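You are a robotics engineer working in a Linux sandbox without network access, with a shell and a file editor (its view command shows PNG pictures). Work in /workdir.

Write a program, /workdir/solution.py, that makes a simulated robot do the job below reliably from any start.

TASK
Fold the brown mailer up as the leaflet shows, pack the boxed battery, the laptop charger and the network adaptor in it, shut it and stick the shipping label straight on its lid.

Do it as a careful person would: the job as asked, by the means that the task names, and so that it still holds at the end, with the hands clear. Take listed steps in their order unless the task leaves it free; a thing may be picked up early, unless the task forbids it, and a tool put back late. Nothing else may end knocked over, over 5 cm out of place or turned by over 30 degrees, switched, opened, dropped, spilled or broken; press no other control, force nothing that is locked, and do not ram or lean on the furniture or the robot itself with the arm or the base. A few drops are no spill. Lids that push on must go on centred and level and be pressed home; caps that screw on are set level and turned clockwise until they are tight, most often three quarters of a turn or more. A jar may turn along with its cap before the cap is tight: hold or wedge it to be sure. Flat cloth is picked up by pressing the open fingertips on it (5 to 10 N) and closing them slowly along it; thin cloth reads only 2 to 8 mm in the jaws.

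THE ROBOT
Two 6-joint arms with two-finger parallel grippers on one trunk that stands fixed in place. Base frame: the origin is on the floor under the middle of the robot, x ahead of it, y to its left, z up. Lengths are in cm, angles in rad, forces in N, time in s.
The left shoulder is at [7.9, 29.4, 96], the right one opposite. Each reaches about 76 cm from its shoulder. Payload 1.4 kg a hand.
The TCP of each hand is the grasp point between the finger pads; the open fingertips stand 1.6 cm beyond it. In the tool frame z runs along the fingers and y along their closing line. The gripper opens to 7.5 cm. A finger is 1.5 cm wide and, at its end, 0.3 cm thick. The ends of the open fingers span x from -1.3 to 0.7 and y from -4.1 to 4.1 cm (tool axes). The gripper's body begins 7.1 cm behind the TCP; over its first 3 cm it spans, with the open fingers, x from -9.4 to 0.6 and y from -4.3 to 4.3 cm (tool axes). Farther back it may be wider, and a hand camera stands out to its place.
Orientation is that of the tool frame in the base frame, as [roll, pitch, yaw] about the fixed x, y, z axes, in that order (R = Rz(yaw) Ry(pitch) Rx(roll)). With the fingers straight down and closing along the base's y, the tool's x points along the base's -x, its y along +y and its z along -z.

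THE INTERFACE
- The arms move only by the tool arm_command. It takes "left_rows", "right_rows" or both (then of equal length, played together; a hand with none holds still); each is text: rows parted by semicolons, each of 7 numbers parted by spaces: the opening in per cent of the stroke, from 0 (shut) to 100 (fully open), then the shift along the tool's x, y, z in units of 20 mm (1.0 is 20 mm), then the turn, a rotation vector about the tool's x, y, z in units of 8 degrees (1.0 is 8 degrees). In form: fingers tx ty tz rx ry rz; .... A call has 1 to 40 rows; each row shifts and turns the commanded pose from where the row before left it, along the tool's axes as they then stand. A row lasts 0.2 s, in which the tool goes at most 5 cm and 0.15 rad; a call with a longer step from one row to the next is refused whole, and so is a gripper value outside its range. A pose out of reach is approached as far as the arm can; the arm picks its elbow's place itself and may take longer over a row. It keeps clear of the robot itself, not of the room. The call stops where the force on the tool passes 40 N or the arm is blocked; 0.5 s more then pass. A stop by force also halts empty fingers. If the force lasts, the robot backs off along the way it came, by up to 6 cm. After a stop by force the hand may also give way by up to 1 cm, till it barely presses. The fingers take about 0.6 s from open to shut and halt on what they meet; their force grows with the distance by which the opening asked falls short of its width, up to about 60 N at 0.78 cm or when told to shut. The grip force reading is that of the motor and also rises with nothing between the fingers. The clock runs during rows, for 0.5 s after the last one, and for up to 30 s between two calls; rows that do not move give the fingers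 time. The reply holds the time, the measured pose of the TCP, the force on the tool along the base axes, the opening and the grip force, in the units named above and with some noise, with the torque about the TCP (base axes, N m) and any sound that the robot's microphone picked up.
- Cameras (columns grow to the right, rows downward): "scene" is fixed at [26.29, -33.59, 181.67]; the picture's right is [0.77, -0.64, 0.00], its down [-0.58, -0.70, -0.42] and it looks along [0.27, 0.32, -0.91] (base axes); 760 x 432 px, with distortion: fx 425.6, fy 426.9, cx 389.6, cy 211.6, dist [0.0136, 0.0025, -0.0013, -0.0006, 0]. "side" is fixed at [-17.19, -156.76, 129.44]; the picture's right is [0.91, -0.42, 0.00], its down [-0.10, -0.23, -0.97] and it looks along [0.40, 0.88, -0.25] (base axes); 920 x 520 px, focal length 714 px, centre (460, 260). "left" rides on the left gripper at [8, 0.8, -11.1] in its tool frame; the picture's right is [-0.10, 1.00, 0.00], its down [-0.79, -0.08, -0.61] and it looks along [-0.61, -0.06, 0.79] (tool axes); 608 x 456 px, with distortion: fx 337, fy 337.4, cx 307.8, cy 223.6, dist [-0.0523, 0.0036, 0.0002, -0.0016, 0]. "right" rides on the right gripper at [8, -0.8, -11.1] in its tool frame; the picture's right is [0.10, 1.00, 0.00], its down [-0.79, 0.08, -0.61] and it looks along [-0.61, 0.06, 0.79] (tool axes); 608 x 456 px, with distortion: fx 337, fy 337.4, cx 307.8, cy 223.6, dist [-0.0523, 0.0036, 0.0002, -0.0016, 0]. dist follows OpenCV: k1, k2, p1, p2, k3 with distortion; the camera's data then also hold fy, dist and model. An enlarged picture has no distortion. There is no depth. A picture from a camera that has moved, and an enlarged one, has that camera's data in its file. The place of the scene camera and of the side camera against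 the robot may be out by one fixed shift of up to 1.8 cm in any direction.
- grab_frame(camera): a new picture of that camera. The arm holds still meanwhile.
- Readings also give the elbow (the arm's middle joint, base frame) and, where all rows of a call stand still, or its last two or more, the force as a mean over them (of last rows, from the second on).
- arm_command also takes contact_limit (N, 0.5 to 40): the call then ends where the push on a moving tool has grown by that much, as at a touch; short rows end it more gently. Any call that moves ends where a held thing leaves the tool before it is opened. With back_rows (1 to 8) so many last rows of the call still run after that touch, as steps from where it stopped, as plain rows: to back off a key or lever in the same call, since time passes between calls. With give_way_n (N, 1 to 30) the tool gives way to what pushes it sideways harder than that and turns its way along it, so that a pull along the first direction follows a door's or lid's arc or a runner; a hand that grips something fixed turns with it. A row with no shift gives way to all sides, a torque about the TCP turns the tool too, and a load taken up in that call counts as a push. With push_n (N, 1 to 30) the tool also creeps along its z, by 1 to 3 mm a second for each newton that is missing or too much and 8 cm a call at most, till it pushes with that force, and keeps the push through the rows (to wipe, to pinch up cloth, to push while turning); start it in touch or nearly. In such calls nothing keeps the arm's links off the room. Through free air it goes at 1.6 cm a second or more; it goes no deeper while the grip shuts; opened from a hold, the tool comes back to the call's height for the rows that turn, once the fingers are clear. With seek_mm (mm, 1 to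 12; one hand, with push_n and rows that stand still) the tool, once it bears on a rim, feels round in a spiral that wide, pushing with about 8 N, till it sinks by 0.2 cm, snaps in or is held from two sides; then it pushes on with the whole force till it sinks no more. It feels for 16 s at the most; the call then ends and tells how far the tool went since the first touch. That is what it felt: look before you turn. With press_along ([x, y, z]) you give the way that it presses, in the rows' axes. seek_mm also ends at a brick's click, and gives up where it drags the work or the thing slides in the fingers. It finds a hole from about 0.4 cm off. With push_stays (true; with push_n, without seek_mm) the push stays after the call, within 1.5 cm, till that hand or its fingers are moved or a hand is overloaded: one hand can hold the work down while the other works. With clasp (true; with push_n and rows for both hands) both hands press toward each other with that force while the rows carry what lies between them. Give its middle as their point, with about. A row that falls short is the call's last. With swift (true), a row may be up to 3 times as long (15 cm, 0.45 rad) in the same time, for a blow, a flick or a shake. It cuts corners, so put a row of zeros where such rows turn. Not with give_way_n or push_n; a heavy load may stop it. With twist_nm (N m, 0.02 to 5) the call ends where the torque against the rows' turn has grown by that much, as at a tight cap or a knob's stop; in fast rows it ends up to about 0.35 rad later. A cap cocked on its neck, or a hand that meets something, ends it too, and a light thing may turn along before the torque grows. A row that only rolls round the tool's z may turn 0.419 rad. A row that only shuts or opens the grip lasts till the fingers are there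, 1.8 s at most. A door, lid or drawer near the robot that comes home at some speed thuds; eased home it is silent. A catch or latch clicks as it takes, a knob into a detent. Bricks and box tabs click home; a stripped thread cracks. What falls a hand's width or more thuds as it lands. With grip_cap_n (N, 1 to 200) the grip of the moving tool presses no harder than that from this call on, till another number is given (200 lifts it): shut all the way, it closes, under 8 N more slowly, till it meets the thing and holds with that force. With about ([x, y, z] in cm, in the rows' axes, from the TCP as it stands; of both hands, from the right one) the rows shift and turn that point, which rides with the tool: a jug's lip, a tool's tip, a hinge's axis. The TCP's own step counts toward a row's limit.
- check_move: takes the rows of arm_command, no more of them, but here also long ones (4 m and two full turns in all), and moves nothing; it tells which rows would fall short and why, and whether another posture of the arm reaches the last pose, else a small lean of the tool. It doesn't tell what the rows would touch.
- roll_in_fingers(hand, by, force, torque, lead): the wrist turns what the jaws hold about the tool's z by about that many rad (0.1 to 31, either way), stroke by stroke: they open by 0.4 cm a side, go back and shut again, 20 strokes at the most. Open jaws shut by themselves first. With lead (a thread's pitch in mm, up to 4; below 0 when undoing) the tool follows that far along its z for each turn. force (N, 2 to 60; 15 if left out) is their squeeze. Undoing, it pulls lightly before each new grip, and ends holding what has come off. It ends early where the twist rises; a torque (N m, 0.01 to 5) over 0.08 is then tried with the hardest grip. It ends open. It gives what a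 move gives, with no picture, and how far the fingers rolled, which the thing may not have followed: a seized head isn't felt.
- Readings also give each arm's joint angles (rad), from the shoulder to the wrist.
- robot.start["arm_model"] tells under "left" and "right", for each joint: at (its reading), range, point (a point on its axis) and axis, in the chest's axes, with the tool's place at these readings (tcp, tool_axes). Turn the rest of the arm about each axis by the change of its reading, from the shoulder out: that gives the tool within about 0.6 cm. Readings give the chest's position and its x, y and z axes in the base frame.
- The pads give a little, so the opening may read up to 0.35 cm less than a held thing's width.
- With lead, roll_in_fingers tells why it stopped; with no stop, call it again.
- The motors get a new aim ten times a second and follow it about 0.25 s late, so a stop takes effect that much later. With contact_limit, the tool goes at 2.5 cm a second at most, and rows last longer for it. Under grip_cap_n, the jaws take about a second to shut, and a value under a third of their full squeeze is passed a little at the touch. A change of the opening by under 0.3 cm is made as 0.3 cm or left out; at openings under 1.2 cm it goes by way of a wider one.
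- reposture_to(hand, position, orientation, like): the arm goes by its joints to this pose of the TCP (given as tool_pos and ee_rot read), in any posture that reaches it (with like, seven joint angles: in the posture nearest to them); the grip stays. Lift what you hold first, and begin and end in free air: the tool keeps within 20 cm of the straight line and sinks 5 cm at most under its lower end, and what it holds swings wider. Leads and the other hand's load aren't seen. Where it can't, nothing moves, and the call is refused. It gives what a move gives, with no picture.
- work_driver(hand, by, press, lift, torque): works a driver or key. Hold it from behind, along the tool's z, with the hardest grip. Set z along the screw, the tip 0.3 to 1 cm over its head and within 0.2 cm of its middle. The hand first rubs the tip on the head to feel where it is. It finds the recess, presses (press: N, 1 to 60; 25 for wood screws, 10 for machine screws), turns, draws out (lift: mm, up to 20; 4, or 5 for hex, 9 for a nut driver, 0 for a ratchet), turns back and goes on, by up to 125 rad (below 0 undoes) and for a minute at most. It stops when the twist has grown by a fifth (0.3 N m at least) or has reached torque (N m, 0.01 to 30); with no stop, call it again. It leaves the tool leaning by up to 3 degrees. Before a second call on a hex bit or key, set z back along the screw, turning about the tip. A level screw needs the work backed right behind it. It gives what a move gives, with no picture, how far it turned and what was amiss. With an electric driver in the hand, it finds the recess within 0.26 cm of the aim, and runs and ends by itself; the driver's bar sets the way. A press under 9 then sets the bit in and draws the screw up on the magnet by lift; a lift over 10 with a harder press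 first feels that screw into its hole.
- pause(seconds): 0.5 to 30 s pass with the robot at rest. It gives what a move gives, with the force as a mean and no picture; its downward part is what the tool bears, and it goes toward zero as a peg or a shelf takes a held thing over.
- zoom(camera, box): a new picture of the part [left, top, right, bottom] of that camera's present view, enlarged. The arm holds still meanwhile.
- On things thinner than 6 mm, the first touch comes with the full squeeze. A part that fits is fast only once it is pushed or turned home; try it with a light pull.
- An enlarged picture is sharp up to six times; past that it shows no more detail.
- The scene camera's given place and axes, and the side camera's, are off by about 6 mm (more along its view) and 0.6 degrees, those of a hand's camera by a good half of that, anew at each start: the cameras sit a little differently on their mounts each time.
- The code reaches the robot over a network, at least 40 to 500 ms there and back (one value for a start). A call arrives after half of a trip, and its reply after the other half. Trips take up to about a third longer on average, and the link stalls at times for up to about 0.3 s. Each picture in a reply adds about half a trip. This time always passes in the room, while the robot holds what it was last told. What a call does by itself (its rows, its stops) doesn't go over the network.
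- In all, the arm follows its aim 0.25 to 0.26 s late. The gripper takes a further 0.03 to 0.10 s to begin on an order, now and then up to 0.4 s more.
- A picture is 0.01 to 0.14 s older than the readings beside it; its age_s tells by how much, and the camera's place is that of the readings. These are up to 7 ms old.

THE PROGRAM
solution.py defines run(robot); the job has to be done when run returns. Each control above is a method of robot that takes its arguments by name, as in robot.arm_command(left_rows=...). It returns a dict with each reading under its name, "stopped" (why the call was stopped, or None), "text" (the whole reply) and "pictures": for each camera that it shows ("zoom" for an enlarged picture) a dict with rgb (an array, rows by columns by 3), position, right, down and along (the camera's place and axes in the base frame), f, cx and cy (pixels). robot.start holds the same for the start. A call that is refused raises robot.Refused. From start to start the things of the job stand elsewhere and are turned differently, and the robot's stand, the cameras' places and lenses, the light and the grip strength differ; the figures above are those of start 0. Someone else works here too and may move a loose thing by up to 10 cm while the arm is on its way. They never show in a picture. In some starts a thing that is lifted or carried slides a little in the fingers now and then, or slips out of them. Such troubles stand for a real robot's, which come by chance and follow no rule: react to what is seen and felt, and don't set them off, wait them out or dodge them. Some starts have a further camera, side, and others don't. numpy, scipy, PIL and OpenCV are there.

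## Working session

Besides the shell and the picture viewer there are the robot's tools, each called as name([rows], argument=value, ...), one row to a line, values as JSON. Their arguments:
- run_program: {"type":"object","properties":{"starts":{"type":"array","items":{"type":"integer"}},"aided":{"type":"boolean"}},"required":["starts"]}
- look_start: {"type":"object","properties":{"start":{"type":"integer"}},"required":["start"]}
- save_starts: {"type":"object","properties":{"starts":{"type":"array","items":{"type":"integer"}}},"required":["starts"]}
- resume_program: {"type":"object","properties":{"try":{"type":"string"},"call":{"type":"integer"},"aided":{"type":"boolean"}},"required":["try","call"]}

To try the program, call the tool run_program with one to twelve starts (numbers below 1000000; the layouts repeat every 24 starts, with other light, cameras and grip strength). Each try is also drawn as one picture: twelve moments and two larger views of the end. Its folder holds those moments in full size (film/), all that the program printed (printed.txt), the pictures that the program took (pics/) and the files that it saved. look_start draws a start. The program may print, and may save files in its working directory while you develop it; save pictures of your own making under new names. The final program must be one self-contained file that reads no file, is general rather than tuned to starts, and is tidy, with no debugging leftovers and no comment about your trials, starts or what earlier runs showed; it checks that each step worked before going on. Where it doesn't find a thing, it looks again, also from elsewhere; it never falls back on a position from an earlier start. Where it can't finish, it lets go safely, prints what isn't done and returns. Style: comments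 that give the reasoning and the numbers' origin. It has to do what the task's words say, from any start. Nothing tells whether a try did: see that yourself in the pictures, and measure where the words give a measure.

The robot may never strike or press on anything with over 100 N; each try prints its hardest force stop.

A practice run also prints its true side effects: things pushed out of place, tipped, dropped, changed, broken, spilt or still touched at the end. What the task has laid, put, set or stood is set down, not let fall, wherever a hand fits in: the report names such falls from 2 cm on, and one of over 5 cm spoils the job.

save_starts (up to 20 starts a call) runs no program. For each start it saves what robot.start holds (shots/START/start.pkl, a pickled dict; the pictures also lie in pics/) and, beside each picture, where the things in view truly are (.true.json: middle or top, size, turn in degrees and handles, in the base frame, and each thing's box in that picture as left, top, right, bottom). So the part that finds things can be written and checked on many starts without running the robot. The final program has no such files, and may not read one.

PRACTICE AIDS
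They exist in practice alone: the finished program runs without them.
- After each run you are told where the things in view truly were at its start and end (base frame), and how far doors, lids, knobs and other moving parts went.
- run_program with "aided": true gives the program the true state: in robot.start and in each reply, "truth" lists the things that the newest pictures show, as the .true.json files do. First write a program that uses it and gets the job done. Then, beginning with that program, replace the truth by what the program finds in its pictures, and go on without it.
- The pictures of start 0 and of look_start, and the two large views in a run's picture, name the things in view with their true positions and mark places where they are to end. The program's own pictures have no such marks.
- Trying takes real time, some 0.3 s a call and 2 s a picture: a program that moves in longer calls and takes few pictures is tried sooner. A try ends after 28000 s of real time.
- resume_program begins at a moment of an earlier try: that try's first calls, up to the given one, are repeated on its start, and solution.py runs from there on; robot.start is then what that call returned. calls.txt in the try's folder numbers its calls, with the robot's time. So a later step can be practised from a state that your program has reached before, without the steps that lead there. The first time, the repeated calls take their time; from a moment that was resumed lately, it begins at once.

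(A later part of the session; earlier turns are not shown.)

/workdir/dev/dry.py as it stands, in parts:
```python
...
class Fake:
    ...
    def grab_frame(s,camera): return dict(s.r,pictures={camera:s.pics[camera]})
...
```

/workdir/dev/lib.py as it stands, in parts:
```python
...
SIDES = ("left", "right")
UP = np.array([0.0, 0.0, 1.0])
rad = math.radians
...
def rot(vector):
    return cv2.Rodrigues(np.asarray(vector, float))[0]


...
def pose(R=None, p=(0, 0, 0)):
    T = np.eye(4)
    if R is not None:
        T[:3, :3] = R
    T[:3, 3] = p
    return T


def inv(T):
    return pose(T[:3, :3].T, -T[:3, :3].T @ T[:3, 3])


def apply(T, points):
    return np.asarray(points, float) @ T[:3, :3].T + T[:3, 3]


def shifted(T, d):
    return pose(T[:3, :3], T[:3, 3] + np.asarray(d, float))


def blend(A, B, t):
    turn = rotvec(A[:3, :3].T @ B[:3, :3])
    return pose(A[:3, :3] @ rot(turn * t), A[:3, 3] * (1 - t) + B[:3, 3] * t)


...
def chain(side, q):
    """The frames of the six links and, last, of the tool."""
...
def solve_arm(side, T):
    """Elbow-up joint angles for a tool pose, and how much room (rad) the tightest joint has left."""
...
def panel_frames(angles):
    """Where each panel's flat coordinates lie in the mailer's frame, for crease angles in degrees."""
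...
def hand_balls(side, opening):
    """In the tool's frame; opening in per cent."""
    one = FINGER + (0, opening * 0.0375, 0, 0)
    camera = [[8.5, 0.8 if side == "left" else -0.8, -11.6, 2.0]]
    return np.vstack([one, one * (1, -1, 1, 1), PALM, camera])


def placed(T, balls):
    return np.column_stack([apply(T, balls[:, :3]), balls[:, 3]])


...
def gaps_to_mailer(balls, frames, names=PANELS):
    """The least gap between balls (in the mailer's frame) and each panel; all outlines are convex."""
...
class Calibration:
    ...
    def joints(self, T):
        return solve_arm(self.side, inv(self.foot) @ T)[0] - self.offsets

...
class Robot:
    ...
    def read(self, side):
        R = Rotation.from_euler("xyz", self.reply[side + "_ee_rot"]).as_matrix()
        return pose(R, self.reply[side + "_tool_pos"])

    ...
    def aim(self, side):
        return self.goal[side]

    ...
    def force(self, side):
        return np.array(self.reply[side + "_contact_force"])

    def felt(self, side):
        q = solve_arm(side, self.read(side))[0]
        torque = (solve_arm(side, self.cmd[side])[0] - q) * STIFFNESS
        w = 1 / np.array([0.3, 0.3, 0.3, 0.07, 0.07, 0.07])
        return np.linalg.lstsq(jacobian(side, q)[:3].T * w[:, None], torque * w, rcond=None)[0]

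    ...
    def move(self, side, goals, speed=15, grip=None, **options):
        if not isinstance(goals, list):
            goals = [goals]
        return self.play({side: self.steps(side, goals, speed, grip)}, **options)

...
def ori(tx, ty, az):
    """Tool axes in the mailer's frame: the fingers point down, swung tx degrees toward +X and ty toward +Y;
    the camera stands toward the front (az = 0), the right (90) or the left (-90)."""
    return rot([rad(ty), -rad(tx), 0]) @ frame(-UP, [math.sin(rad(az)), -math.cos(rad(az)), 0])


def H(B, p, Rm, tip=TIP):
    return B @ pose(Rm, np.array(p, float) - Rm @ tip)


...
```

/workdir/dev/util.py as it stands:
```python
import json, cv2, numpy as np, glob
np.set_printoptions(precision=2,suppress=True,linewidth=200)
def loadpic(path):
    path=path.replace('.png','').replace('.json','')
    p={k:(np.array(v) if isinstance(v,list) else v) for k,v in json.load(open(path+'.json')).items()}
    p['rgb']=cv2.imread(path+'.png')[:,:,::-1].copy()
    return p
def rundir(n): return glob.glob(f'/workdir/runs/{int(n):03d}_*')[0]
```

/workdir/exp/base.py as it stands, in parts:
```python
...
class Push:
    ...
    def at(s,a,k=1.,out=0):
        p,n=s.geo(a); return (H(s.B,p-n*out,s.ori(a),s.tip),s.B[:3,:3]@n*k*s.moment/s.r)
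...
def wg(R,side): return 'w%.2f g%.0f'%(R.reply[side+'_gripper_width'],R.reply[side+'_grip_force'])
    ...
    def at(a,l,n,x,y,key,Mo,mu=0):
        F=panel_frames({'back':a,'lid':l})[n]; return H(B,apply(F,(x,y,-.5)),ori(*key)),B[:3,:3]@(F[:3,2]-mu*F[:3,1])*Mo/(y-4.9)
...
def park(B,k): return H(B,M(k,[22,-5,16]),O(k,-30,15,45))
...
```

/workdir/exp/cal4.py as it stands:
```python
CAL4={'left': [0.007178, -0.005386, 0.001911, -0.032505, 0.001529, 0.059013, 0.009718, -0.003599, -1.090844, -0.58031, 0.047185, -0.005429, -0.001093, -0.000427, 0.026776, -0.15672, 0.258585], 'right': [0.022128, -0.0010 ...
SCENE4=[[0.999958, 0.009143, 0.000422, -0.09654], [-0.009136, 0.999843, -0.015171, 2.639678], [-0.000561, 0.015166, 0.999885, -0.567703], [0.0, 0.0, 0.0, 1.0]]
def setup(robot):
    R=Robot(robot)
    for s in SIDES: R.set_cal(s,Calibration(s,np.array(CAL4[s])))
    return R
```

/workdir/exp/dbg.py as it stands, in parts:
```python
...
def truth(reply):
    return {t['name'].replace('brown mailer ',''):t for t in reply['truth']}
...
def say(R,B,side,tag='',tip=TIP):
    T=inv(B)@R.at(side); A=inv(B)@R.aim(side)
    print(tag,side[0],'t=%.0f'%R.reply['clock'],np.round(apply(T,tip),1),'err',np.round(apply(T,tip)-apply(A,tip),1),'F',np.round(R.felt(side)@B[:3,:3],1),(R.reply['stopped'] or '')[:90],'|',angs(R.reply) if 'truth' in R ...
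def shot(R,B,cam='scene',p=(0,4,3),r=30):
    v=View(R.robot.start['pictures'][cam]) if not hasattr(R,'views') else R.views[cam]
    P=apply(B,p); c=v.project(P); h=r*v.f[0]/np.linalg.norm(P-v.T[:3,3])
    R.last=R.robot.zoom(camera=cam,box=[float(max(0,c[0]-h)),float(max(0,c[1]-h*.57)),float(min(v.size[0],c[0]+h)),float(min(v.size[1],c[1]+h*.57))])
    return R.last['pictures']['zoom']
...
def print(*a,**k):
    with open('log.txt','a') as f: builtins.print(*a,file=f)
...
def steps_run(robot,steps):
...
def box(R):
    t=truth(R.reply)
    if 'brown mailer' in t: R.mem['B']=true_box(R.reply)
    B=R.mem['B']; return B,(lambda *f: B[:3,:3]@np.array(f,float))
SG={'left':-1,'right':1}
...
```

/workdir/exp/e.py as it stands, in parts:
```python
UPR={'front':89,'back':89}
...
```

```bash
cd /workdir; cat /tmp/o3.py | head -40; python3 - <<'E'
import json
d=json.load(open('shots/4/pics/000_scene.true.json')) if __import__('os').path.exists('shots/4/pics/000_scene.true.json') else None
import glob
print(glob.glob('shots/4/*')+glob.glob('shots/4/pics/*'))
for t in (d if isinstance(d,list) else d.get('things',d)):
    if 'mailer ' not in t['name']: print(t)
E
cat dev/dry.py
```

```text
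from opt import *
import json,glob
def things(n):
    out={}
    for f in sorted(glob.glob(f'/workdir/shots/{n}/pics/*.true.json')):
        t=json.load(open(f)); t=t if isinstance(t,list) else t.get('things',t)
        for x in t: out.setdefault(x['name'],x)
    return out
for n in range(24):
    t=things(n); m=t['brown mailer']; s='%2d M(%.0f,%.0f,%.0f)'%(n,*m['centre'][:2],m['yaw'])
    for name in ('boxed battery','laptop charger','network adaptor'):
        if name not in t: s+=' %s --'%name[0]; continue
        x=t[name]; c=np.array(x['centre']); side='left' if c[1]>0 else 'right'; best=[]
        for flip in (0,180):
            a=rad(x['yaw']+flip); u=np.array([np.cos(a),np.sin(a),0])
            for tl in (0,10,20,30,-10,-20,-30):
                z=-UP*np.cos(rad(tl))-u*np.sin(rad(tl)); Rm=frame(z,u)
                r=min(solve_arm(side,pose(Rm,np.array([c[0],c[1],74.5+h])-Rm@TIP))[1] for h in (0,4))
                if r>.08: best.append(tl); break
        s+=' %s(%.0f,%.0f,%.0f)%s'%(name[0],c[0],c[1],x['yaw'],best)
    x=t.get('shipping label'); s+=' L(%.0f,%.0f,%.0f)'%(*x['centre'][:2],x['yaw']) if x else ''
    print(s.replace(', ',','))
['shots/4/start.pkl', 'shots/4/pics', 'shots/4/pics/000_scene.png', 'shots/4/pics/000_left.json', 'shots/4/pics/000_left.png', 'shots/4/pics/000_side.true.json', 'shots/4/pics/000_scene.json', 'shots/4/pics/000_scene.true.json', 'shots/4/pics/000_right.true.json', 'shots/4/pics/000_right.png', 'shots/4/pics/000_left.true.json', 'shots/4/pics/000_side.json', 'shots/4/pics/000_right.json', 'shots/4/pics/000_side.png']
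{'name': 'brown mailer', 'centre': [45.3, 2.2, 74.1], 'size': [20.6, 9.8, 0.3], 'yaw': -81.0, 'tilt': 0, 'foot_top_z': [74.0, 74.3], 'box': [340, 226, 427, 275]}
{'name': 'boxed battery', 'centre': [56.8, 41.1, 74.8], 'size': [16.4, 5.6, 1.7], 'yaw': -91.0, 'tilt': 0, 'foot_top_z': [74.0, 75.7], 'box': [220, 148, 275, 180]}
{'name': 'laptop charger', 'centre': [33.1, 35.3, 75.1], 'size': [9.2, 4.4, 2.3], 'yaw': 85.0, 'tilt': 0, 'foot_top_z': [74.0, 76.3], 'box': [224, 247, 262, 273]}
{'name': 'network adaptor', 'centre': [58.2, -16.3, 74.8], 'size': [6.6, 2.6, 1.6], 'yaw': 33.0, 'tilt': 0, 'foot_top_z': [74.0, 75.6], 'box': [461, 209, 477, 235]}
{'name': 'shipping label', 'centre': [58.4, -30.0, 81.5], 'size': [7.6, 7.6, 0.0], 'yaw': -102.0, 'tilt': 0, 'foot_top_z': [81.5, 81.6], 'box': [506, 207, 548, 248]}
# dry run of solution.py on a perfect fake robot: usage dry.py [start] [cx cy yaw]
import sys,os,pickle,json,copy,time
import numpy as np
os.makedirs('/tmp/dry',exist_ok=True); os.chdir('/tmp/dry')
if os.path.exists('log.txt'): os.remove('log.txt')
sys.path.insert(0,'/workdir'); import solution as S
from scipy.spatial.transform import Rotation
class Fake:
    class Refused(Exception): pass
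    def __init__(s,k):
        s.start=pickle.load(open(f'/workdir/shots/{k}/start.pkl','rb')); s.pics=s.start['pictures']
        s.r={k:v for k,v in s.start.items() if k!='pictures'}; s.r['stopped']=None; s.r['text']=''; s.r['truth']=[]
        if not getattr(S,'RESUME',None): s.r['truth']=[t for t in json.load(open(f'/workdir/shots/{k}/pics/000_scene.true.json'))['things'] if t['name']=='brown mailer']
        s.start=dict(s.r,pictures=s.pics); s.T={a:S.pose(Rotation.from_euler('xyz',s.r[a+'_ee_rot']).as_matrix(),s.r[a+'_tool_pos']) for a in S.SIDES}
        if getattr(S,'RESUME',None): 
            s.T=dict(pickle.loads(S.base64.b64decode(S.RESUME))['state'][0])
            for a in S.SIDES: s.r[a+'_tool_pos']=list(s.T[a][:3,3]); s.r[a+'_ee_rot']=list(Rotation.from_matrix(s.T[a][:3,:3]).as_euler('xyz'))
            s.start=dict(s.r,pictures=s.pics)
    def arm_command(s,**k):
        for a in S.SIDES:
            rows=k.get(a+'_rows')
            if rows:
                for r in rows.split(';'):
                    v=np.array(r.split(),float)
                    assert np.linalg.norm(v[1:4])*2<=5 and np.linalg.norm(v[4:])*S.rad(8)<=.15,v
                    s.T[a]=s.T[a]@S.pose(S.rot(v[4:]*S.rad(8)),v[1:4]*2)
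                n=rows.count(';')+1; s.r[a+'_gripper_width']=v[0]*.075
            s.r[a+'_tool_pos']=list(s.T[a][:3,3]); s.r[a+'_ee_rot']=list(Rotation.from_matrix(s.T[a][:3,:3]).as_euler('xyz'))
        if len(sys.argv)>2: s.r['truth']=[dict(name='brown mailer',centre=[float(v) for v in sys.argv[2:4]]+[74],yaw=float(sys.argv[4]))]+[dict(name='brown mailer '+n,now=85) for n in ('front wall','back wall')]
        s.r['clock']+=n*.2+.6; return dict(s.r)
    def reposture_to(s,hand,position,orientation,**k):
        s.T[hand]=S.pose(Rotation.from_euler('xyz',orientation).as_matrix(),position); s.r[hand+'_tool_pos']=position; s.r[hand+'_ee_rot']=orientation; return dict(s.r)
    def pause(s,seconds): return dict(s.r)
    def grab_frame(s,camera): return dict(s.r,pictures={camera:s.pics[camera]})
    def zoom(s,camera,box): return dict(s.r,pictures={'zoom':s.pics[camera]})
S.say=lambda *a,**k:None
t=time.time(); f=Fake(int(sys.argv[1]) if len(sys.argv)>1 else 4)
try: S.run(f)
finally: print(open('log.txt').read() if os.path.exists('log.txt') else '', 'sim %.0f cpu %.0f'%(f.r['clock'],time.time()-t))
```

```bash
cd /workdir; cat dev/opt.py dev/py dev/log build.py dev/sheet.py; ls runs | tail -5
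```

```text
# offline search for hand orientations: several hands, key frames, several box poses
import sys,time; sys.path.insert(0,'/workdir/dev')
from lib import *
np.set_printoptions(precision=1,suppress=True,linewidth=200)
def Bx(x=42.5,y=0,yaw=-90): return pose(rot(UP*rad(yaw)),[x,y,74])
NAMES=list(PANELS)
NE=max(len(OUTLINE_PLANES[n][1]) for n in NAMES)
NN=np.array([np.resize(OUTLINE_PLANES[n][0],(NE,2)) for n in NAMES]); OO=np.array([np.resize(OUTLINE_PLANES[n][1],NE) for n in NAMES])
def prep(angles):
    fr=panel_frames(angles); I=np.array([inv(fr[n]) for n in NAMES])
    A=np.einsum('pek,pkj->pej',NN,I[:,:2,:]); A[:,:,3]-=OO
    return np.concatenate([A,I[:,2:3,:]],1).reshape(-1,4).astype(np.float32)
_hb={}
def balls_of(side,T,op):
    q,room=solve_arm(side,T); fr=chain(side,q)
    if (side,op) not in _hb: _hb[side,op]=hand_balls(side,op)
    return np.vstack([placed(T,_hb[side,op]),placed(pose(fr[3][:3,:3],fr[4][:3,3]),WRIST),placed(fr[3],WRIST_LINK),placed(fr[2],FOREARM)]),room,q
def marg(side,B,T,op,P,tip,skip,zone):
    balls,room,q=balls_of(side,T,op)
    m={'room':room*15,'trunk':gap_to_trunk(balls)}
    d=np.minimum(*(np.linalg.norm(balls[:,:3]-apply(T,np.array([tip[0],s*op*.0375,tip[2]])),axis=1) for s in (1,-1)))
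    near=placed(inv(B),balls[d>zone]); w=np.minimum(d[d>zone]/8,1)
    m['table']=((near[:,2]-near[:,3])/w).min()
    for A in P:
        G=(A[:,:3]@near[:,:3].T.astype(np.float32)+A[:,3:]).reshape(len(NAMES),NE+1,-1)
        b=G[:,:-1].max(1); h=abs(G[:,-1])-.15
        g=((np.hypot(np.maximum(b,0),np.maximum(h,0))+np.minimum(b,0)*(h<near[:,3])*.3-near[:,3])/w).min(1)
        for n,v in zip(NAMES,g):
            if n not in skip: m[n]=min(m.get(n,99),v)
    return m,balls
class Hand:
    """pts: tip positions per waypoint (None = absent); keys: waypoint indices that carry an orientation"""
    def __init__(s,side,pts,keys=(0,),op=0,tip=TIP,skip=(),zone=2.0,init=None,lo=(-75,-50,-200),hi=(75,75,200),pen=None,turn=None):
        s.__dict__.update(locals()); s.n=3*len(keys)
    def R(s,x,i):
        x=x.reshape(-1,3); Rm=ori(*[np.interp(i,s.keys,x[:,k]) for k in range(3)])
        return Rm if s.turn is None else s.turn[i]@Rm
def per(v,i): return v[i] if isinstance(v,list) else v
def evaluate(hands,x,Bs,P,cap=3,bound=-1e9):
    out=[]; tot=0; worst=99
    for B in Bs:
        for i in range(len(P)):
            k=0; bs=[]
            for h in hands:
                xx=x[k:k+h.n]; k+=h.n
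                if per(h.pts,i) is None: continue
                Rm=h.R(xx,i); tip=per(h.tip,i); tip=tip(Rm) if callable(tip) else tip
                m,b=marg(h.side,B,H(B,per(h.pts,i),Rm,tip),per(h.op,i),P[i],tip,per(h.skip,i),per(h.zone,i)); bs.append(b)
                if h.pen: m['pen']=h.pen(Rm,i)
                if len(bs)==2: m['hands']=gap_between(*bs)-1.5
                for n,v in m.items():
                    if v<cap+3: tot+=(cap+3-v)**2; out.append((v,h.side[0]+':'+n+'@%d'%i))
                    worst=min(worst,v)
            if min(worst,cap)<bound: return worst-1,out
    k=0; sm=0
    for h in hands:
        xx=x[k:k+h.n].reshape(-1,3); k+=h.n; sm+=np.abs(np.diff(xx,axis=0)).sum()
    return min(worst,cap)-0.004*tot/len(P)/len(Bs)-sm*0.002,out
def optimise(hands,states,Bs=None,starts=4,iters=350,seed=0,cap=3,pool=250):
    Bs=Bs or [Bx()]; rng=np.random.default_rng(seed)
    P=[[prep(a) for a in (st if isinstance(st,list) else [st])] for st in states]
    lo=np.concatenate([np.tile(h.lo,len(h.keys)) for h in hands]).astype(float); hi=np.concatenate([np.tile(h.hi,len(h.keys)) for h in hands]).astype(float)
    def sample():
        return np.concatenate([np.tile(rng.uniform(h.lo,h.hi),len(h.keys)) if h.init is None else np.resize(h.init,h.n)+rng.normal(0,4,h.n) for h in hands])
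    cand=[]; bound=-1e9
    for _ in range(pool):
        x=np.clip(sample(),lo,hi); cand.append((evaluate(hands,x,Bs,P,cap,bound)[0],x)); cand.sort(key=lambda c:-c[0]); cand=cand[:starts]
        if len(cand)==starts: bound=cand[-1][0]
    res=[]
    for f,x in cand:
        sig=15.
        for it in range(iters):
            d=rng.normal(0,sig,len(x))*(rng.random(len(x))<max(.4,2/len(x)))
            y=np.clip(x+d,lo,hi); g=evaluate(hands,y,Bs,P,cap,f)[0]
            if g>f: f,x=g,y; sig=min(sig*1.3,25)
            else: sig=max(sig*.96,2)
        res.append((f,x))
    res.sort(key=lambda c:-c[0])
    for f,x in res:
        k=0; s=''
        for h in hands: s+=' %s %s'%(h.side[0],np.round(x[k:k+h.n]).astype(int).reshape(-1,3).tolist()); k+=h.n
        o=sorted(evaluate(hands,x,Bs,P,cap)[1]); seen=[]; 
        for v,n in o:
            if n.split('@')[0] not in [a.split('@')[0] for _,a in seen]: seen.append((v,n))
        print('%.1f'%f,s,' '.join('%s=%.1f'%(n,v) for v,n in seen[:4]))
    return res[0][1]
def arc_front(a,r,X,off=.45): return np.array([X,-4.9-r*np.cos(rad(a))-off*np.sin(rad(a)),max(.15,.15+r*np.sin(rad(a))-off*np.cos(rad(a)))])
def arc_back(a,r,X,off=.45): return arc_front(a,r,X,off)*(1,-1,1)
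def on(name,p,ang): return apply(panel_frames(ang)[name],p)
#!/bin/bash
OMP_NUM_THREADS=1 OPENBLAS_NUM_THREADS=1 PYTHONPATH=/workdir/dev:$PYTHONPATH exec python3 "$@"
#!/bin/bash
cd /workdir; cat $(dev/last)/log.txt | grep -v 'trunk' | sed 's/  */ /g; s/\[ /[/g; s/ \]/]/g' | cut -c1-${1:-220}
import sys,glob,base64,pickle
parts=sorted(glob.glob('/workdir/src/*.py'))
txt=''.join(open(p).read() for p in parts)
open('/workdir/dev/lib.py','w').write(txt)
for e in sys.argv[1:]:
    if ':' in e:
        r,s=e.split(':'); d=glob.glob('/workdir/runs/%03d_*'%int(r))[0]; b=open(f'{d}/state_{s}.pkl','rb').read()
        txt+='\nRESUME=%r\n'%base64.b64encode(b); print('resume',d.split('/')[-1],'call',int(open(f'{d}/state_{s}.n').read()) if glob.glob(f'{d}/state_{s}.n') else pickle.loads(b)['n'])
    else: txt+='\n\n'+open(e).read()
open('/workdir/solution.py','w').write(txt)
import sys; sys.path.insert(0,'/workdir/dev')
from util import *
import os
# usage: sheet.py run pattern cols width [first last]
d=rundir(sys.argv[1]); fs=sorted(glob.glob(d+'/pics/*'+sys.argv[2]+'.png'),key=lambda f:int(os.path.basename(f).split('_')[0])); cols=int(sys.argv[3]); w=int(sys.argv[4])
fs=[f for f in fs if not os.path.basename(f).startswith('000')]
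if len(sys.argv)>5: fs=eval('fs['+sys.argv[5]+']') if ':' in sys.argv[5] else [fs[int(i)] for i in sys.argv[5].split(',')]
ims=[]
for f in fs:
    im=cv2.imread(f); im=cv2.resize(im,(w,int(w*im.shape[0]/im.shape[1])),interpolation=cv2.INTER_AREA); cv2.putText(im,os.path.basename(f)[:-4],(3,14),0,.5,(0,255,255),1); ims.append(im)
h=max(i.shape[0] for i in ims); ims=[np.pad(i,((0,h-i.shape[0]),(0,0),(0,0))) for i in ims]
while len(ims)%cols: ims.append(ims[0]*0)
cv2.imwrite('/workdir/pics/sheet.png',np.vstack([np.hstack(ims[i:i+cols]) for i in range(0,len(ims),cols)]))
054_start4
055_start4
056_start4
057_start4
058_start4
```

```bash
cd /workdir; cat > exp/pack.py <<'E'
ITEMS={'boxed battery':((16.4,5.6,1.7),(0,0,.3+1.3)),'laptop charger':((9.2,4.4,2.3),(-3.5,.3,2.1)),'network adaptor':((6.6,2.6,1.6),(4.7,.3,2.1))}
def thing(R,name):
    R.reply=R.robot.grab_frame(camera='scene'); t=truth(R.reply)
    if name not in t: R.reply=R.robot.grab_frame(camera='side'); t=truth(R.reply)
    B,V=box(R); t=t[name]; print('  ',name,t['centre'],t['yaw'],t['tilt'],'in box',apply(inv(B),t['centre']).round(1)); return t
def pack(R,name):
    size,goal=ITEMS[name]; t=thing(R,name); B,V=box(R); side='left' if t['centre'][1]>0 else 'right'; k=SG[side]
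    fr=panel_frames({**UPR,**{s+' '+n:90 for s in SIDES for n in ('outer','top','inner','front ear','back ear')}})
    best=[]
    for flip,tl,turn in itertools.product((0,180),range(-10,41,5),(0,180)):
        I=pose(rot(UP*rad(t['yaw']+flip)),[*t['centre'][:2],74]); G=H(np.eye(4),(0,0,.4),ori(-tl,0,90))
        P=B@pose(rot(UP*rad(turn)),goal)
        room=min(solve_arm(side,T)[1] for T in (I@G,shifted(I@G,UP*5),P@G,shifted(P@G,UP*8)))
        g=gaps_to_mailer(placed(inv(B)@P@G,hand_balls(side,size[1]/.075)),fr)
        best.append((min(room,.25)-abs(tl-10)*.002,room,flip,tl,turn,min(g,key=g.get),min(g.values()),I,G,P))
    best.sort(key=lambda b:-b[0]); print('  ',best[0][:7]); I,G,P=best[0][7:]
    T=I@G; op=min(100,(size[1]+2.4)/.075)
    R.move(side,[shifted(T,T[:3,2]*-12),shifted(T,T[:3,2]*-4)],grip=op); f0=R.felt(side); R.move(side,[T],speed=6)
    R.move(side,[T]*6,grip=0,grip_cap_n=15); say(R,B,side,'grip '+wg(R,side))
    R.move(side,[shifted(T,UP*4)],speed=6,carrying=True); say(R,B,side,'lift '+wg(R,side)); print(R.force(side),f0)
    Q=P@G; hi=shifted(Q,V(0,-1.5,10-goal[2])); mid=blend(shifted(T,UP*10),shifted(hi,V(k*18,-4,1)),1)
    R.move(side,[shifted(T,V(0,-3,10)),mid,hi,shifted(Q,V(0,-.2,8.3-goal[2]))],speed=12,carrying=True); say(R,B,side,'over '+wg(R,side)); thing(R,name)
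    e=R.aim(side)[:3,3]-R.at(side)[:3,3]
    for h in (3,1.5,.7,0):
        R.move(side,[shifted(Q,UP*h+e)],speed=4,carrying=True); say(R,B,side,'down %.1f'%h)
    thing(R,name); w=R.reply[side+'_gripper_width']; Q=R.aim(side)
    R.move(side,[Q]*3,grip=(size[1]+.35)/.075); say(R,B,side,'open '+wg(R,side))
    R.move(side,[shifted(Q,UP*9+V(0,-.5,0))],speed=6); R.move(side,[park(B,k)]); thing(R,name); say(R,B,side,'end')
def pack1(R): pack(R,'boxed battery')
def pack2(R): pack(R,'laptop charger')
def pack3(R): pack(R,'network adaptor'); B,V=box(R); shot(R,B,'scene',(0,0,5),20)
def run(robot): SHOW[:]=['lid','flap','back wall']; steps_run(robot,[roll2,pack1,pack2,pack3])
E
sed -i 's#exp/e.py "\$@"#exp/e.py $EXTRA "$@"#' dev/b
python3 build.py exp/dbg.py exp/cal4.py exp/base.py exp/e.py exp/pack.py 54:roll2
```

```text
resume 054_start4 call 160
```

resume_program(try="054_start4", call=160, aided=true)

```text
start 4: the program crashed; ended at 402 s after 8 calls; force stops 0; side effects: sp battery is still touched; picture: runs/059_start4/film.png
truly, at the start (base frame, cm): brown mailer middle [45.3, 2.2, 74.1], turned -81.0 degrees; boxed battery middle [56.8, 41.1, 74.8], turned -91.0 degrees; brown mailer inside top [45.7, 2.2, 74.3], turned -81.0 degrees; laptop charger middle [33.1, 35.3, 75.1], turned 85.0 degrees; network adaptor middle [58.2, -16.3, 74.8], turned 33.0 degrees; shipping label middle [58.4, -30.0, 81.5], turned -102.0 degrees; brown mailer left front ear middle [35.1, 12.9, 74.1], turned to -0.0 degrees (shut 90.0, open 0.0); brown mailer left inner wall middle [42.0, 23.8, 74.1], turned to 0.0 degrees (shut 90.0, open 0.0); brown mailer left wall top middle [42.6, 19.9, 74.1], turned to 0.0 degrees (shut 90.0, open 0.0); brown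 mailer left outer wall middle [43.2, 16.0, 74.1], turned to -0.0 degrees (shut 90.0, open 0.0); brown mailer left back ear middle [51.7, 15.4, 74.1], turned to 0.0 degrees (shut 90.0, open 0.0); brown mailer front wall middle [36.8, 0.9, 74.1], turned to -0.0 degrees (shut 90.0, open 0.0); brown mailer left lid wing middle [60.1, 16.4, 74.1], turned to 0.0 degrees (shut 90.0, open 0.0); brown mailer back wall middle [53.7, 3.4, 74.1], turned to -0.0 degrees (shut 90.0, open 0.0); brown mailer right inner wall middle [48.5, -19.5, 74.1], turned to 0.0 degrees (shut 90.0, open 0.0); brown mailer right front ear middle [38.8, -11.1, 74.1], turned to -0.0 degrees (shut 90.0, open 0.0)
truly, at the end (base frame, cm): brown mailer middle [41.9, 1.0, 74.1], turned -91.0 degrees; boxed battery middle [43.0, 27.8, 85.3], turned -60.0 degrees; brown mailer inside top [42.3, 1.0, 74.3], turned -91.0 degrees; laptop charger middle [33.1, 35.3, 75.1], turned 85.0 degrees; network adaptor middle [58.2, -16.3, 74.8], turned 33.0 degrees; shipping label middle [58.4, -30.0, 81.5], turned -102.0 degrees; brown mailer left lid wing middle [47.2, 12.8, 86.1], turned to 0.0 degrees (shut 90.0, open 0.0); brown mailer right lid wing middle [46.7, -10.9, 86.1], turned to -0.3 degrees (shut 90.0, open 0.0); brown mailer left wall top middle [42.1, 11.1, 81.5], turned to 87.4 degrees (shut 90.0, open 0.0); brown mailer right wall top middle [41.7, -9.0, 81.4], turned to 94.0 degrees (shut 90.0, open 0.0); brown mailer left outer wall middle [42.1, 11.4, 77.8], turned to 89.6 degrees (shut 90.0, open 0.0); brown mailer left back ear middle [44.9, 11.0, 77.7], turned to 89.4 degrees (shut 90.0, open 0.0); brown mailer left inner wall middle [42.1, 10.7, 77.9], turned to 92.0 degrees (shut 90.0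, open 0.0); brown mailer left front ear middle [39.3, 11.1, 77.7], turned to 89.4 degrees (shut 90.0, open 0.0); brown mailer right front ear middle [38.9, -8.9, 77.7], turned to 89.4 degrees (shut 90.0, open 0.0); brown mailer right outer wall middle [41.7, -9.3, 77.8], turned to 89.6 degrees (shut 90.0, open 0.0)
truly, parts that move: brown mailer left front ear turns from 90 (shut) to 0 (open) degrees: -0 at the start, -0 to 89.4 on the way, 89.4 at the end; brown mailer left inner wall turns from 90 (shut) to 0 (open) degrees: 0 at the start, 0 to 92 on the way, 92 at the end; brown mailer left wall top turns from 90 (shut) to 0 (open) degrees: 0 at the start, 0 to 87.4 on the way, 87.4 at the end; brown mailer left outer wall turns from 90 (shut) to 0 (open) degrees: -0 at the start, -0 to 89.6 on the way, 89.6 at the end; brown mailer left back ear turns from 90 (shut) to 0 (open) degrees: 0 at the start, 0 to 89.4 on the way, 89.4 at the end; brown mailer front wall turns from 90 (shut) to 0 (open) degrees: -0 at the start, -0 to 88.9 on the way, 88.9 at the end; brown mailer left lid wing turns from 90 (shut) to 0 (open) degrees: 0 at the start, 0 to 0 on the way, 0 at the end; brown mailer back wall turns from 90 (shut) to 0 (open) degrees: -0 at the start, -0 to -0 on the way, -0 at the end
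Traceback (most recent call last):
  File "solution.py", line 860, in run
    def run(robot): SHOW[:]=['lid','flap','back wall']; steps_run(robot,[roll2,pack1,pack2,pack3])
                                                        ~~~~~~~~~^^^^^^^^^^^^^^^^^^^^^^^^^^^^^^^^^
  File "solution.py", line 582, in steps_run
    print('==',f.__name__); r=f(R)
                              ~^^^
  File "solution.py", line 857, in pack1
    def pack1(R): pack(R,'boxed battery')
                  ~~~~^^^^^^^^^^^^^^^^^^^
  File "solution.py", line 851, in pack
    e=R.aim(side)[:3,3]-R.at(side)[:3,3]
                        ~~~~^^^^^^
  File "solution.py", line 357, in at
    return self.cal[side].true_pose(self.read(side))
                                    ~~~~~~~~~^^^^^^
  File "solution.py", line 353, in read
    R = Rotation.from_euler("xyz", self.reply[side + "_ee_rot"]).as_matrix()
                                   ~~~~~~~~~~^^^^^^^^^^^^^^^^^^
KeyError: 'left_ee_rot'
```

```bash
cd /workdir; dev/log 200
```

```text
== pack1
 boxed battery [56.8, 41.1, 74.8] -91.0 0 in box [-40.4 14.2 0.8]
 (0.23, np.float64(0.2961795134259765), 0, 20, 180, 'lid', np.float64(-0.24159147977493467))
!! tight left 0.03 [0.1 1.12 0.53 1.46 -0.35 -1.45]
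grip w5.58 g15 l t=396 [-40.4 14.4 0.7] err [-0. 0.2 0.3] F [0.1 0.1 -0.9] | 41.9 1.0 74.1 -91.0 0 | bw~89
lift w5.58 g15 l t=397 [-40.2 13.9 3.4] err [0.2 -0.3 -1.] F [0.3 -0.2 2.7] | 41.9 1.0 74.1 -91.0 0 | bw~89
[4.2 0.8 -3.4] [0. 0.49 -1.81]
!! tight left -1.04 [-0. 0.68 1.38 1.44 0.02 3.1]
!! short ['left hand out of reach, approached as far as the arm can: row 17 (row 17: joint 4, 6 at its end (1 is at the shoulder); short by 0.2 cm and 0.122 rad)']
!! short ['left hand out of reach, approached as far as the arm can: row 1 (row 1: joint 4, 6 at its end (1 is at the shoulder); short by 0.8 cm and 0.105 rad)']
over w5.58 g15 l t=402 [-26.4 0.3 11.1] err [-26.4 0.5 2.4] F [57.3 1.4 -22.5] | 41.9 1.0 74.1 -91.0 0 | bw~89
 boxed battery [43.0, 27.8, 85.3] -60.0 19 in box [-26.8 0.6 11.3]
```

```bash
cd /workdir; python3 - <<'E'
s=open('exp/pack.py').read()
s=s.replace("""    R.reply=R.robot.grab_frame(camera='scene'); t=truth(R.reply)
    if name not in t: R.reply=R.robot.grab_frame(camera='side'); t=truth(R.reply)
""","""    t=truth(R.robot.grab_frame(camera='scene'))
    if name not in t: t=truth(R.robot.grab_frame(camera='side'))
    if name not in t: print('  ',name,'not seen'); return
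""")
s=s.replace("""R.move(side,[shifted(T,V(0,-3,10)),mid,hi,""","""R.move(side,[shifted(T,V(0,-4,10))]+joints(side,shifted(T,V(0,-4,10)),mid)+[hi,""")
s=s.replace("""R.move(side,[shifted(T,T[:3,2]*-12),""","""R.move(side,joints(side,R.aim(side),shifted(T,T[:3,2]*-12))+[""")
s="""def joints(side,A,B,n=10):
    a,b=solve_arm(side,A)[0],solve_arm(side,B)[0]; return [chain(side,a+(b-a)*(i+1)/n)[-1] for i in range(n)]
"""+s
open('exp/pack.py','w').write(s)
E
python3 build.py exp/dbg.py exp/cal4.py exp/base.py exp/e.py exp/pack.py 54:roll2
```

```text
resume 054_start4 call 160
```

resume_program(try="054_start4", call=160, aided=true)

```text
start 4: the program ran to its end; ended at 480 s after 51 calls; force stops 0; side effects: none; picture: runs/060_start4/film.png
truly, at the start (base frame, cm): brown mailer middle [45.3, 2.2, 74.1], turned -81.0 degrees; boxed battery middle [56.8, 41.1, 74.8], turned -91.0 degrees; brown mailer inside top [45.7, 2.2, 74.3], turned -81.0 degrees; laptop charger middle [33.1, 35.3, 75.1], turned 85.0 degrees; network adaptor middle [58.2, -16.3, 74.8], turned 33.0 degrees; shipping label middle [58.4, -30.0, 81.5], turned -102.0 degrees; brown mailer left front ear middle [35.1, 12.9, 74.1], turned to -0.0 degrees (shut 90.0, open 0.0); brown mailer left inner wall middle [42.0, 23.8, 74.1], turned to 0.0 degrees (shut 90.0, open 0.0); brown mailer left wall top middle [42.6, 19.9, 74.1], turned to 0.0 degrees (shut 90.0, open 0.0); brown mailer left outer wall middle [43.2, 16.0, 74.1], turned to -0.0 degrees (shut 90.0, open 0.0); brown mailer left back ear middle [51.7, 15.4, 74.1], turned to 0.0 degrees (shut 90.0, open 0.0); brown mailer front wall middle [36.8, 0.9, 74.1], turned to -0.0 degrees (shut 90.0, open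 0.0); brown mailer left lid wing middle [60.1, 16.4, 74.1], turned to 0.0 degrees (shut 90.0, open 0.0); brown mailer back wall middle [53.7, 3.4, 74.1], turned to -0.0 degrees (shut 90.0, open 0.0); brown mailer right inner wall middle [48.5, -19.5, 74.1], turned to 0.0 degrees (shut 90.0, open 0.0); brown mailer right front ear middle [38.8, -11.1, 74.1], turned to -0.0 degrees (shut 90.0, open 0.0)
truly, at the end (base frame, cm): brown mailer middle [42.2, 0.8, 74.1], turned -92.0 degrees; boxed battery middle [43.5, 0.1, 75.1], turned 88.0 degrees; brown mailer inside top [42.6, 0.8, 74.3], turned -92.0 degrees; laptop charger middle [44.8, 2.4, 77.1], turned -91.0 degrees; network adaptor middle [43.9, -3.9, 78.3], turned 92.0 degrees; shipping label middle [58.4, -30.0, 81.5], turned -102.0 degrees; brown mailer left lid wing middle [47.8, 12.5, 86.1], turned to 0.0 degrees (shut 90.0, open 0.0); brown mailer right lid wing middle [47.1, -11.2, 86.1], turned to -0.3 degrees (shut 90.0, open 0.0); brown mailer left wall top middle [42.5, 10.8, 81.5], turned to 87.4 degrees (shut 90.0, open 0.0); brown mailer right wall top middle [41.9, -9.2, 81.5], turned to 89.2 degrees (shut 90.0, open 0.0); brown mailer left front ear middle [39.7, 10.9, 77.7], turned to 89.4 degrees (shut 90.0, open 0.0); brown mailer left outer wall middle [42.5, 11.2, 77.8], turned to 89.6 degrees (shut 90.0, open 0.0); brown mailer right front ear middle [39.1, -9.1, 77.7], turned to 89.4 degrees (shut 90.0, open 0.0); brown mailer left inner wall middle [42.5, 10.5, 77.9], turned to 92.1 degrees (shut 90.0, open 0.0); brown mailer right outer wall middle [41.8, -9.5, 77.8], turned to 89.6 degrees (shut 90.0, open 0.0); brown mailer right inner wall middle [41.9, -8.8, 77.9], turned to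 90.2 degrees (shut 90.0, open 0.0)
truly, parts that move: brown mailer left front ear turns from 90 (shut) to 0 (open) degrees: -0 at the start, -0 to 89.4 on the way, 89.4 at the end; brown mailer left inner wall turns from 90 (shut) to 0 (open) degrees: 0 at the start, 0 to 92.1 on the way, 92.1 at the end; brown mailer left wall top turns from 90 (shut) to 0 (open) degrees: 0 at the start, 0 to 87.4 on the way, 87.4 at the end; brown mailer left outer wall turns from 90 (shut) to 0 (open) degrees: -0 at the start, -0 to 89.6 on the way, 89.6 at the end; brown mailer left back ear turns from 90 (shut) to 0 (open) degrees: 0 at the start, 0 to 89.4 on the way, 89.4 at the end; brown mailer front wall turns from 90 (shut) to 0 (open) degrees: -0 at the start, -0 to 89.3 on the way, 89.3 at the end; brown mailer left lid wing turns from 90 (shut) to 0 (open) degrees: 0 at the start, 0 to 0 on the way, 0 at the end; brown mailer back wall turns from 90 (shut) to 0 (open) degrees: -0 at the start, -0 to 89.4 on the way, 88.8 at the end
```

```bash
cd /workdir; dev/log 200
```

```text
== pack1
 boxed battery [56.8, 41.1, 74.8] -91.0 0 in box [-40.4 14.2 0.8]
 (0.23, np.float64(0.2961795134259765), 0, 20, 180, 'lid', np.float64(-0.24159147977493467))
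!! tight left 0.03 [0.1 1.12 0.53 1.46 -0.35 -1.45]
grip w5.58 g15 l t=397 [-40.4 14.4 0.8] err [-0.1 0.2 0.4] F [0.2 0.1 -0.9] | 41.9 1.0 74.1 -91.0 0 | bw~89
lift w5.58 g16 l t=399 [-40.3 13.8 3.4] err [0.1 -0.4 -1.] F [0.3 0.3 2.4] | 41.9 1.0 74.1 -91.0 0 | bw~89
[15.6 2. -3.5] [-0.47 0.04 -2.51]
over w5.58 g15 l t=409 [-0.3 -0.7 8.2] err [-0.3 -0.5 -0.5] F [0.2 0.2 1.5] | 41.9 1.0 74.1 -91.0 0 | bw=89
 boxed battery [41.3, 0.7, 82.2] 88.0 2 in box [0.3 -0.6 8.2]
down 3.0 l t=411 [0.6 0.6 6.2] err [0.3 0.1 0.6] F [0.1 -0. -1.9] | 42.1 1.1 74.4 -92.0 3 | bw=89
down 1.5 l t=412 [0.8 1. 6.] err [0.6 0.5 2.] F [1.1 0.6 -6.7] | 42.2 1.1 74.6 -92.0 5 | bw=89
down 0.7 l t=413 [0.7 1.1 6.] err [0. 0. 0.] F [0. 0. 0.] stopped in row 1 (left hand): the arm was blocked (forearm on something outside); the comm | 42.2 1.1 74.6 -92.0 5 | bw=89
down 0.0 l t=415 [1. 2.1 3.9] err [0.7 1.6 1.4] F [0.2 -1.1 -3.2] | 42.4 0.7 75.0 -91.0 10 | bw=89
 boxed battery [43.5, 0.0, 77.3] 89.0 3 in box [0.7 1.1 3.3]
open w5.94 g0 l t=416 [0.6 1.3 3.1] err [0.3 0.9 0.6] F [0.1 -0.8 -1.1] | 42.2 0.8 74.7 -92.0 6 | bw=87 l=-5
 boxed battery [43.3, 0.1, 75.1] 89.0 0 in box [0.7 1.2 1.1]
end l t=420 [-22. -4.6 15.6] err [0. 0.4 -0.4] F [-1.4 -1.6 3.4] | 42.1 0.8 74.1 -91.0 0 | bw~89 l~-2
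== pack2
 laptop charger [33.1, 35.3, 75.1] 85.0 0 in box [-34.3 -9.6 1.1]
 (0.25, np.float64(0.5038476348677696), 180, 10, 180, 'lid', np.float64(0.07099385068860142))
grip w4.38 g12 l t=432 [-34.1 -9.6 0.3] err [0.3 0.1 -0.1] F [-0.5 -0.2 1.4] | 42.1 0.8 74.1 -91.0 0 | bw~89
lift w4.38 g12 l t=433 [-34. -9.7 3.5] err [0.3 -0.1 -0.9] F [-0.8 -1.1 8.8] | 42.1 0.8 74.1 -91.0 0 | bw~89
[-0.1 0.3 -3.1] [-0.58 0.46 1.27]
over w4.38 g12 l t=443 [-3.4 -0.4 8.2] err [0.1 -0.5 -0.5] F [-0.5 0.2 1.8] | 42.1 0.8 74.1 -91.0 0 | bw=89
 laptop charger [41.9, 3.7, 83.2] -92.0 2 in box [-2.9 -0.3 9.2]
down 3.0 l t=445 [-3. 1.1 6.9] err [0.6 0.4 0.9] F [-0.6 0. -2.6] | 42.1 0.8 74.4 -91.0 2 | bw=89 tf=2
down 1.5 l t=446 [-2.5 1.9 6.5] err [1.1 1.2 1.9] F [-0.7 -0. -5.8] | 42.1 0.8 74.7 -92.0 7 | bw=89 l=2 tf~2
down 0.7 l t=447 [-2.2 2.6 6.2] err [1.4 1.8 2.5] F [-0.7 -0.2 -7.2] | 42.2 0.8 75.0 -92.0 10 | bw=89 l=5 tf~2
down 0.0 l t=448 [-1.9 3.1 6.] err [1.7 2.3 2.9] F [-0.8 -0.4 -8.1] | 42.3 0.8 75.3 -92.0 13 | bw=89 l=7 tf~2
 laptop charger [45.4, 2.4, 81.1] -91.0 8 in box [-1.7 3. 7.1]
open w4.77 g0 l t=449 [-2.3 2.6 5.4] err [1.3 1.8 2.4] F [-0.8 -0.5 -6.7] | 42.2 0.8 74.8 -92.0 7 | bw=88 l=-3 tf~2
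 laptop charger [44.8, 2.4, 77.1] -91.0 0 in box [-1.7 2.5 3.1]
end l t=453 [-21.8 -4.7 15.5] err [0.2 0.3 -0.5] F [-1.6 -1.5 3.9] | 42.2 0.8 74.1 -92.0 0 | bw~89
== pack3
 network adaptor [58.2, -16.3, 74.8] 33.0 0 in box [16.5 16.6 0.8]
 (0.23, np.float64(0.6320184641701795), 180, 20, 0, 'lid', np.float64(0.1952451999982956))
grip w2.55 g13 r t=462 [16.5 16.8 0.4] err [-0. 0.2 0.] F [-0.1 0. 0.] | 42.2 0.8 74.1 -92.0 0 | bw~89
lift w2.55 g13 r t=464 [16.6 16.4 3.7] err [0. -0.2 -0.7] F [0.2 -0.3 1.9] | 42.2 0.8 74.1 -92.0 0 | bw~89
[1.1 -0.3 -1.9] [0.45 -0.04 -0.87]
over w2.55 g14 r t=469 [4.7 -0.1 8.6] err [-0. -0.2 -0.1] F [0.3 0.1 0.4] | 42.2 0.8 74.1 -92.0 0 | bw=89
 network adaptor [41.9, -3.6, 83.3] 88.0 0 in box [4.4 -0.1 9.3]
down 3.0 r t=471 [4.3 0.8 6.3] err [-0.4 0.3 0.7] F [-0.2 0.2 -2.2] | 42.2 0.8 74.1 -92.0 0 | bw=89 l=-2
down 1.5 r t=472 [3.8 1.7 6.] err [-0.9 1.2 1.9] F [-0.8 0.2 -5.9] | 42.2 0.8 74.2 -92.0 1 | bw=89 l=-3
down 0.7 r t=472 [3.5 2.1 5.8] err [-1.2 1.6 2.5] F [-1.2 0.3 -7.7] | 42.2 0.8 74.3 -92.0 2 | bw=89 l=-3 tf=2
down 0.0 r t=473 [3.1 2.7 5.4] err [-1.7 2.2 2.7] F [-0.7 -0.3 -7.5] | 42.2 0.8 74.5 -92.0 4 | bw=89 l=-3 tf~2
 network adaptor [44.9, -2.3, 80.1] 87.0 7 in box [3. 2.8 6.1]
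open w2.97 g0 r t=475 [3.1 2.7 5.3] err [-1.6 2.3 2.6] F [-0.6 -0.4 -7.1] | 42.2 0.8 74.5 -92.0 5 | bw=89 l=-3 tf~2
 network adaptor [43.9, -3.9, 78.3] 92.0 29 in box [4.6 1.9 4.3]
end r t=479 [21.8 -4.8 15.9] err [-0.2 0.2 -0.1] F [0.6 -0.6 1.5] | 42.2 0.8 74.1 -92.0 0 | bw~89
```

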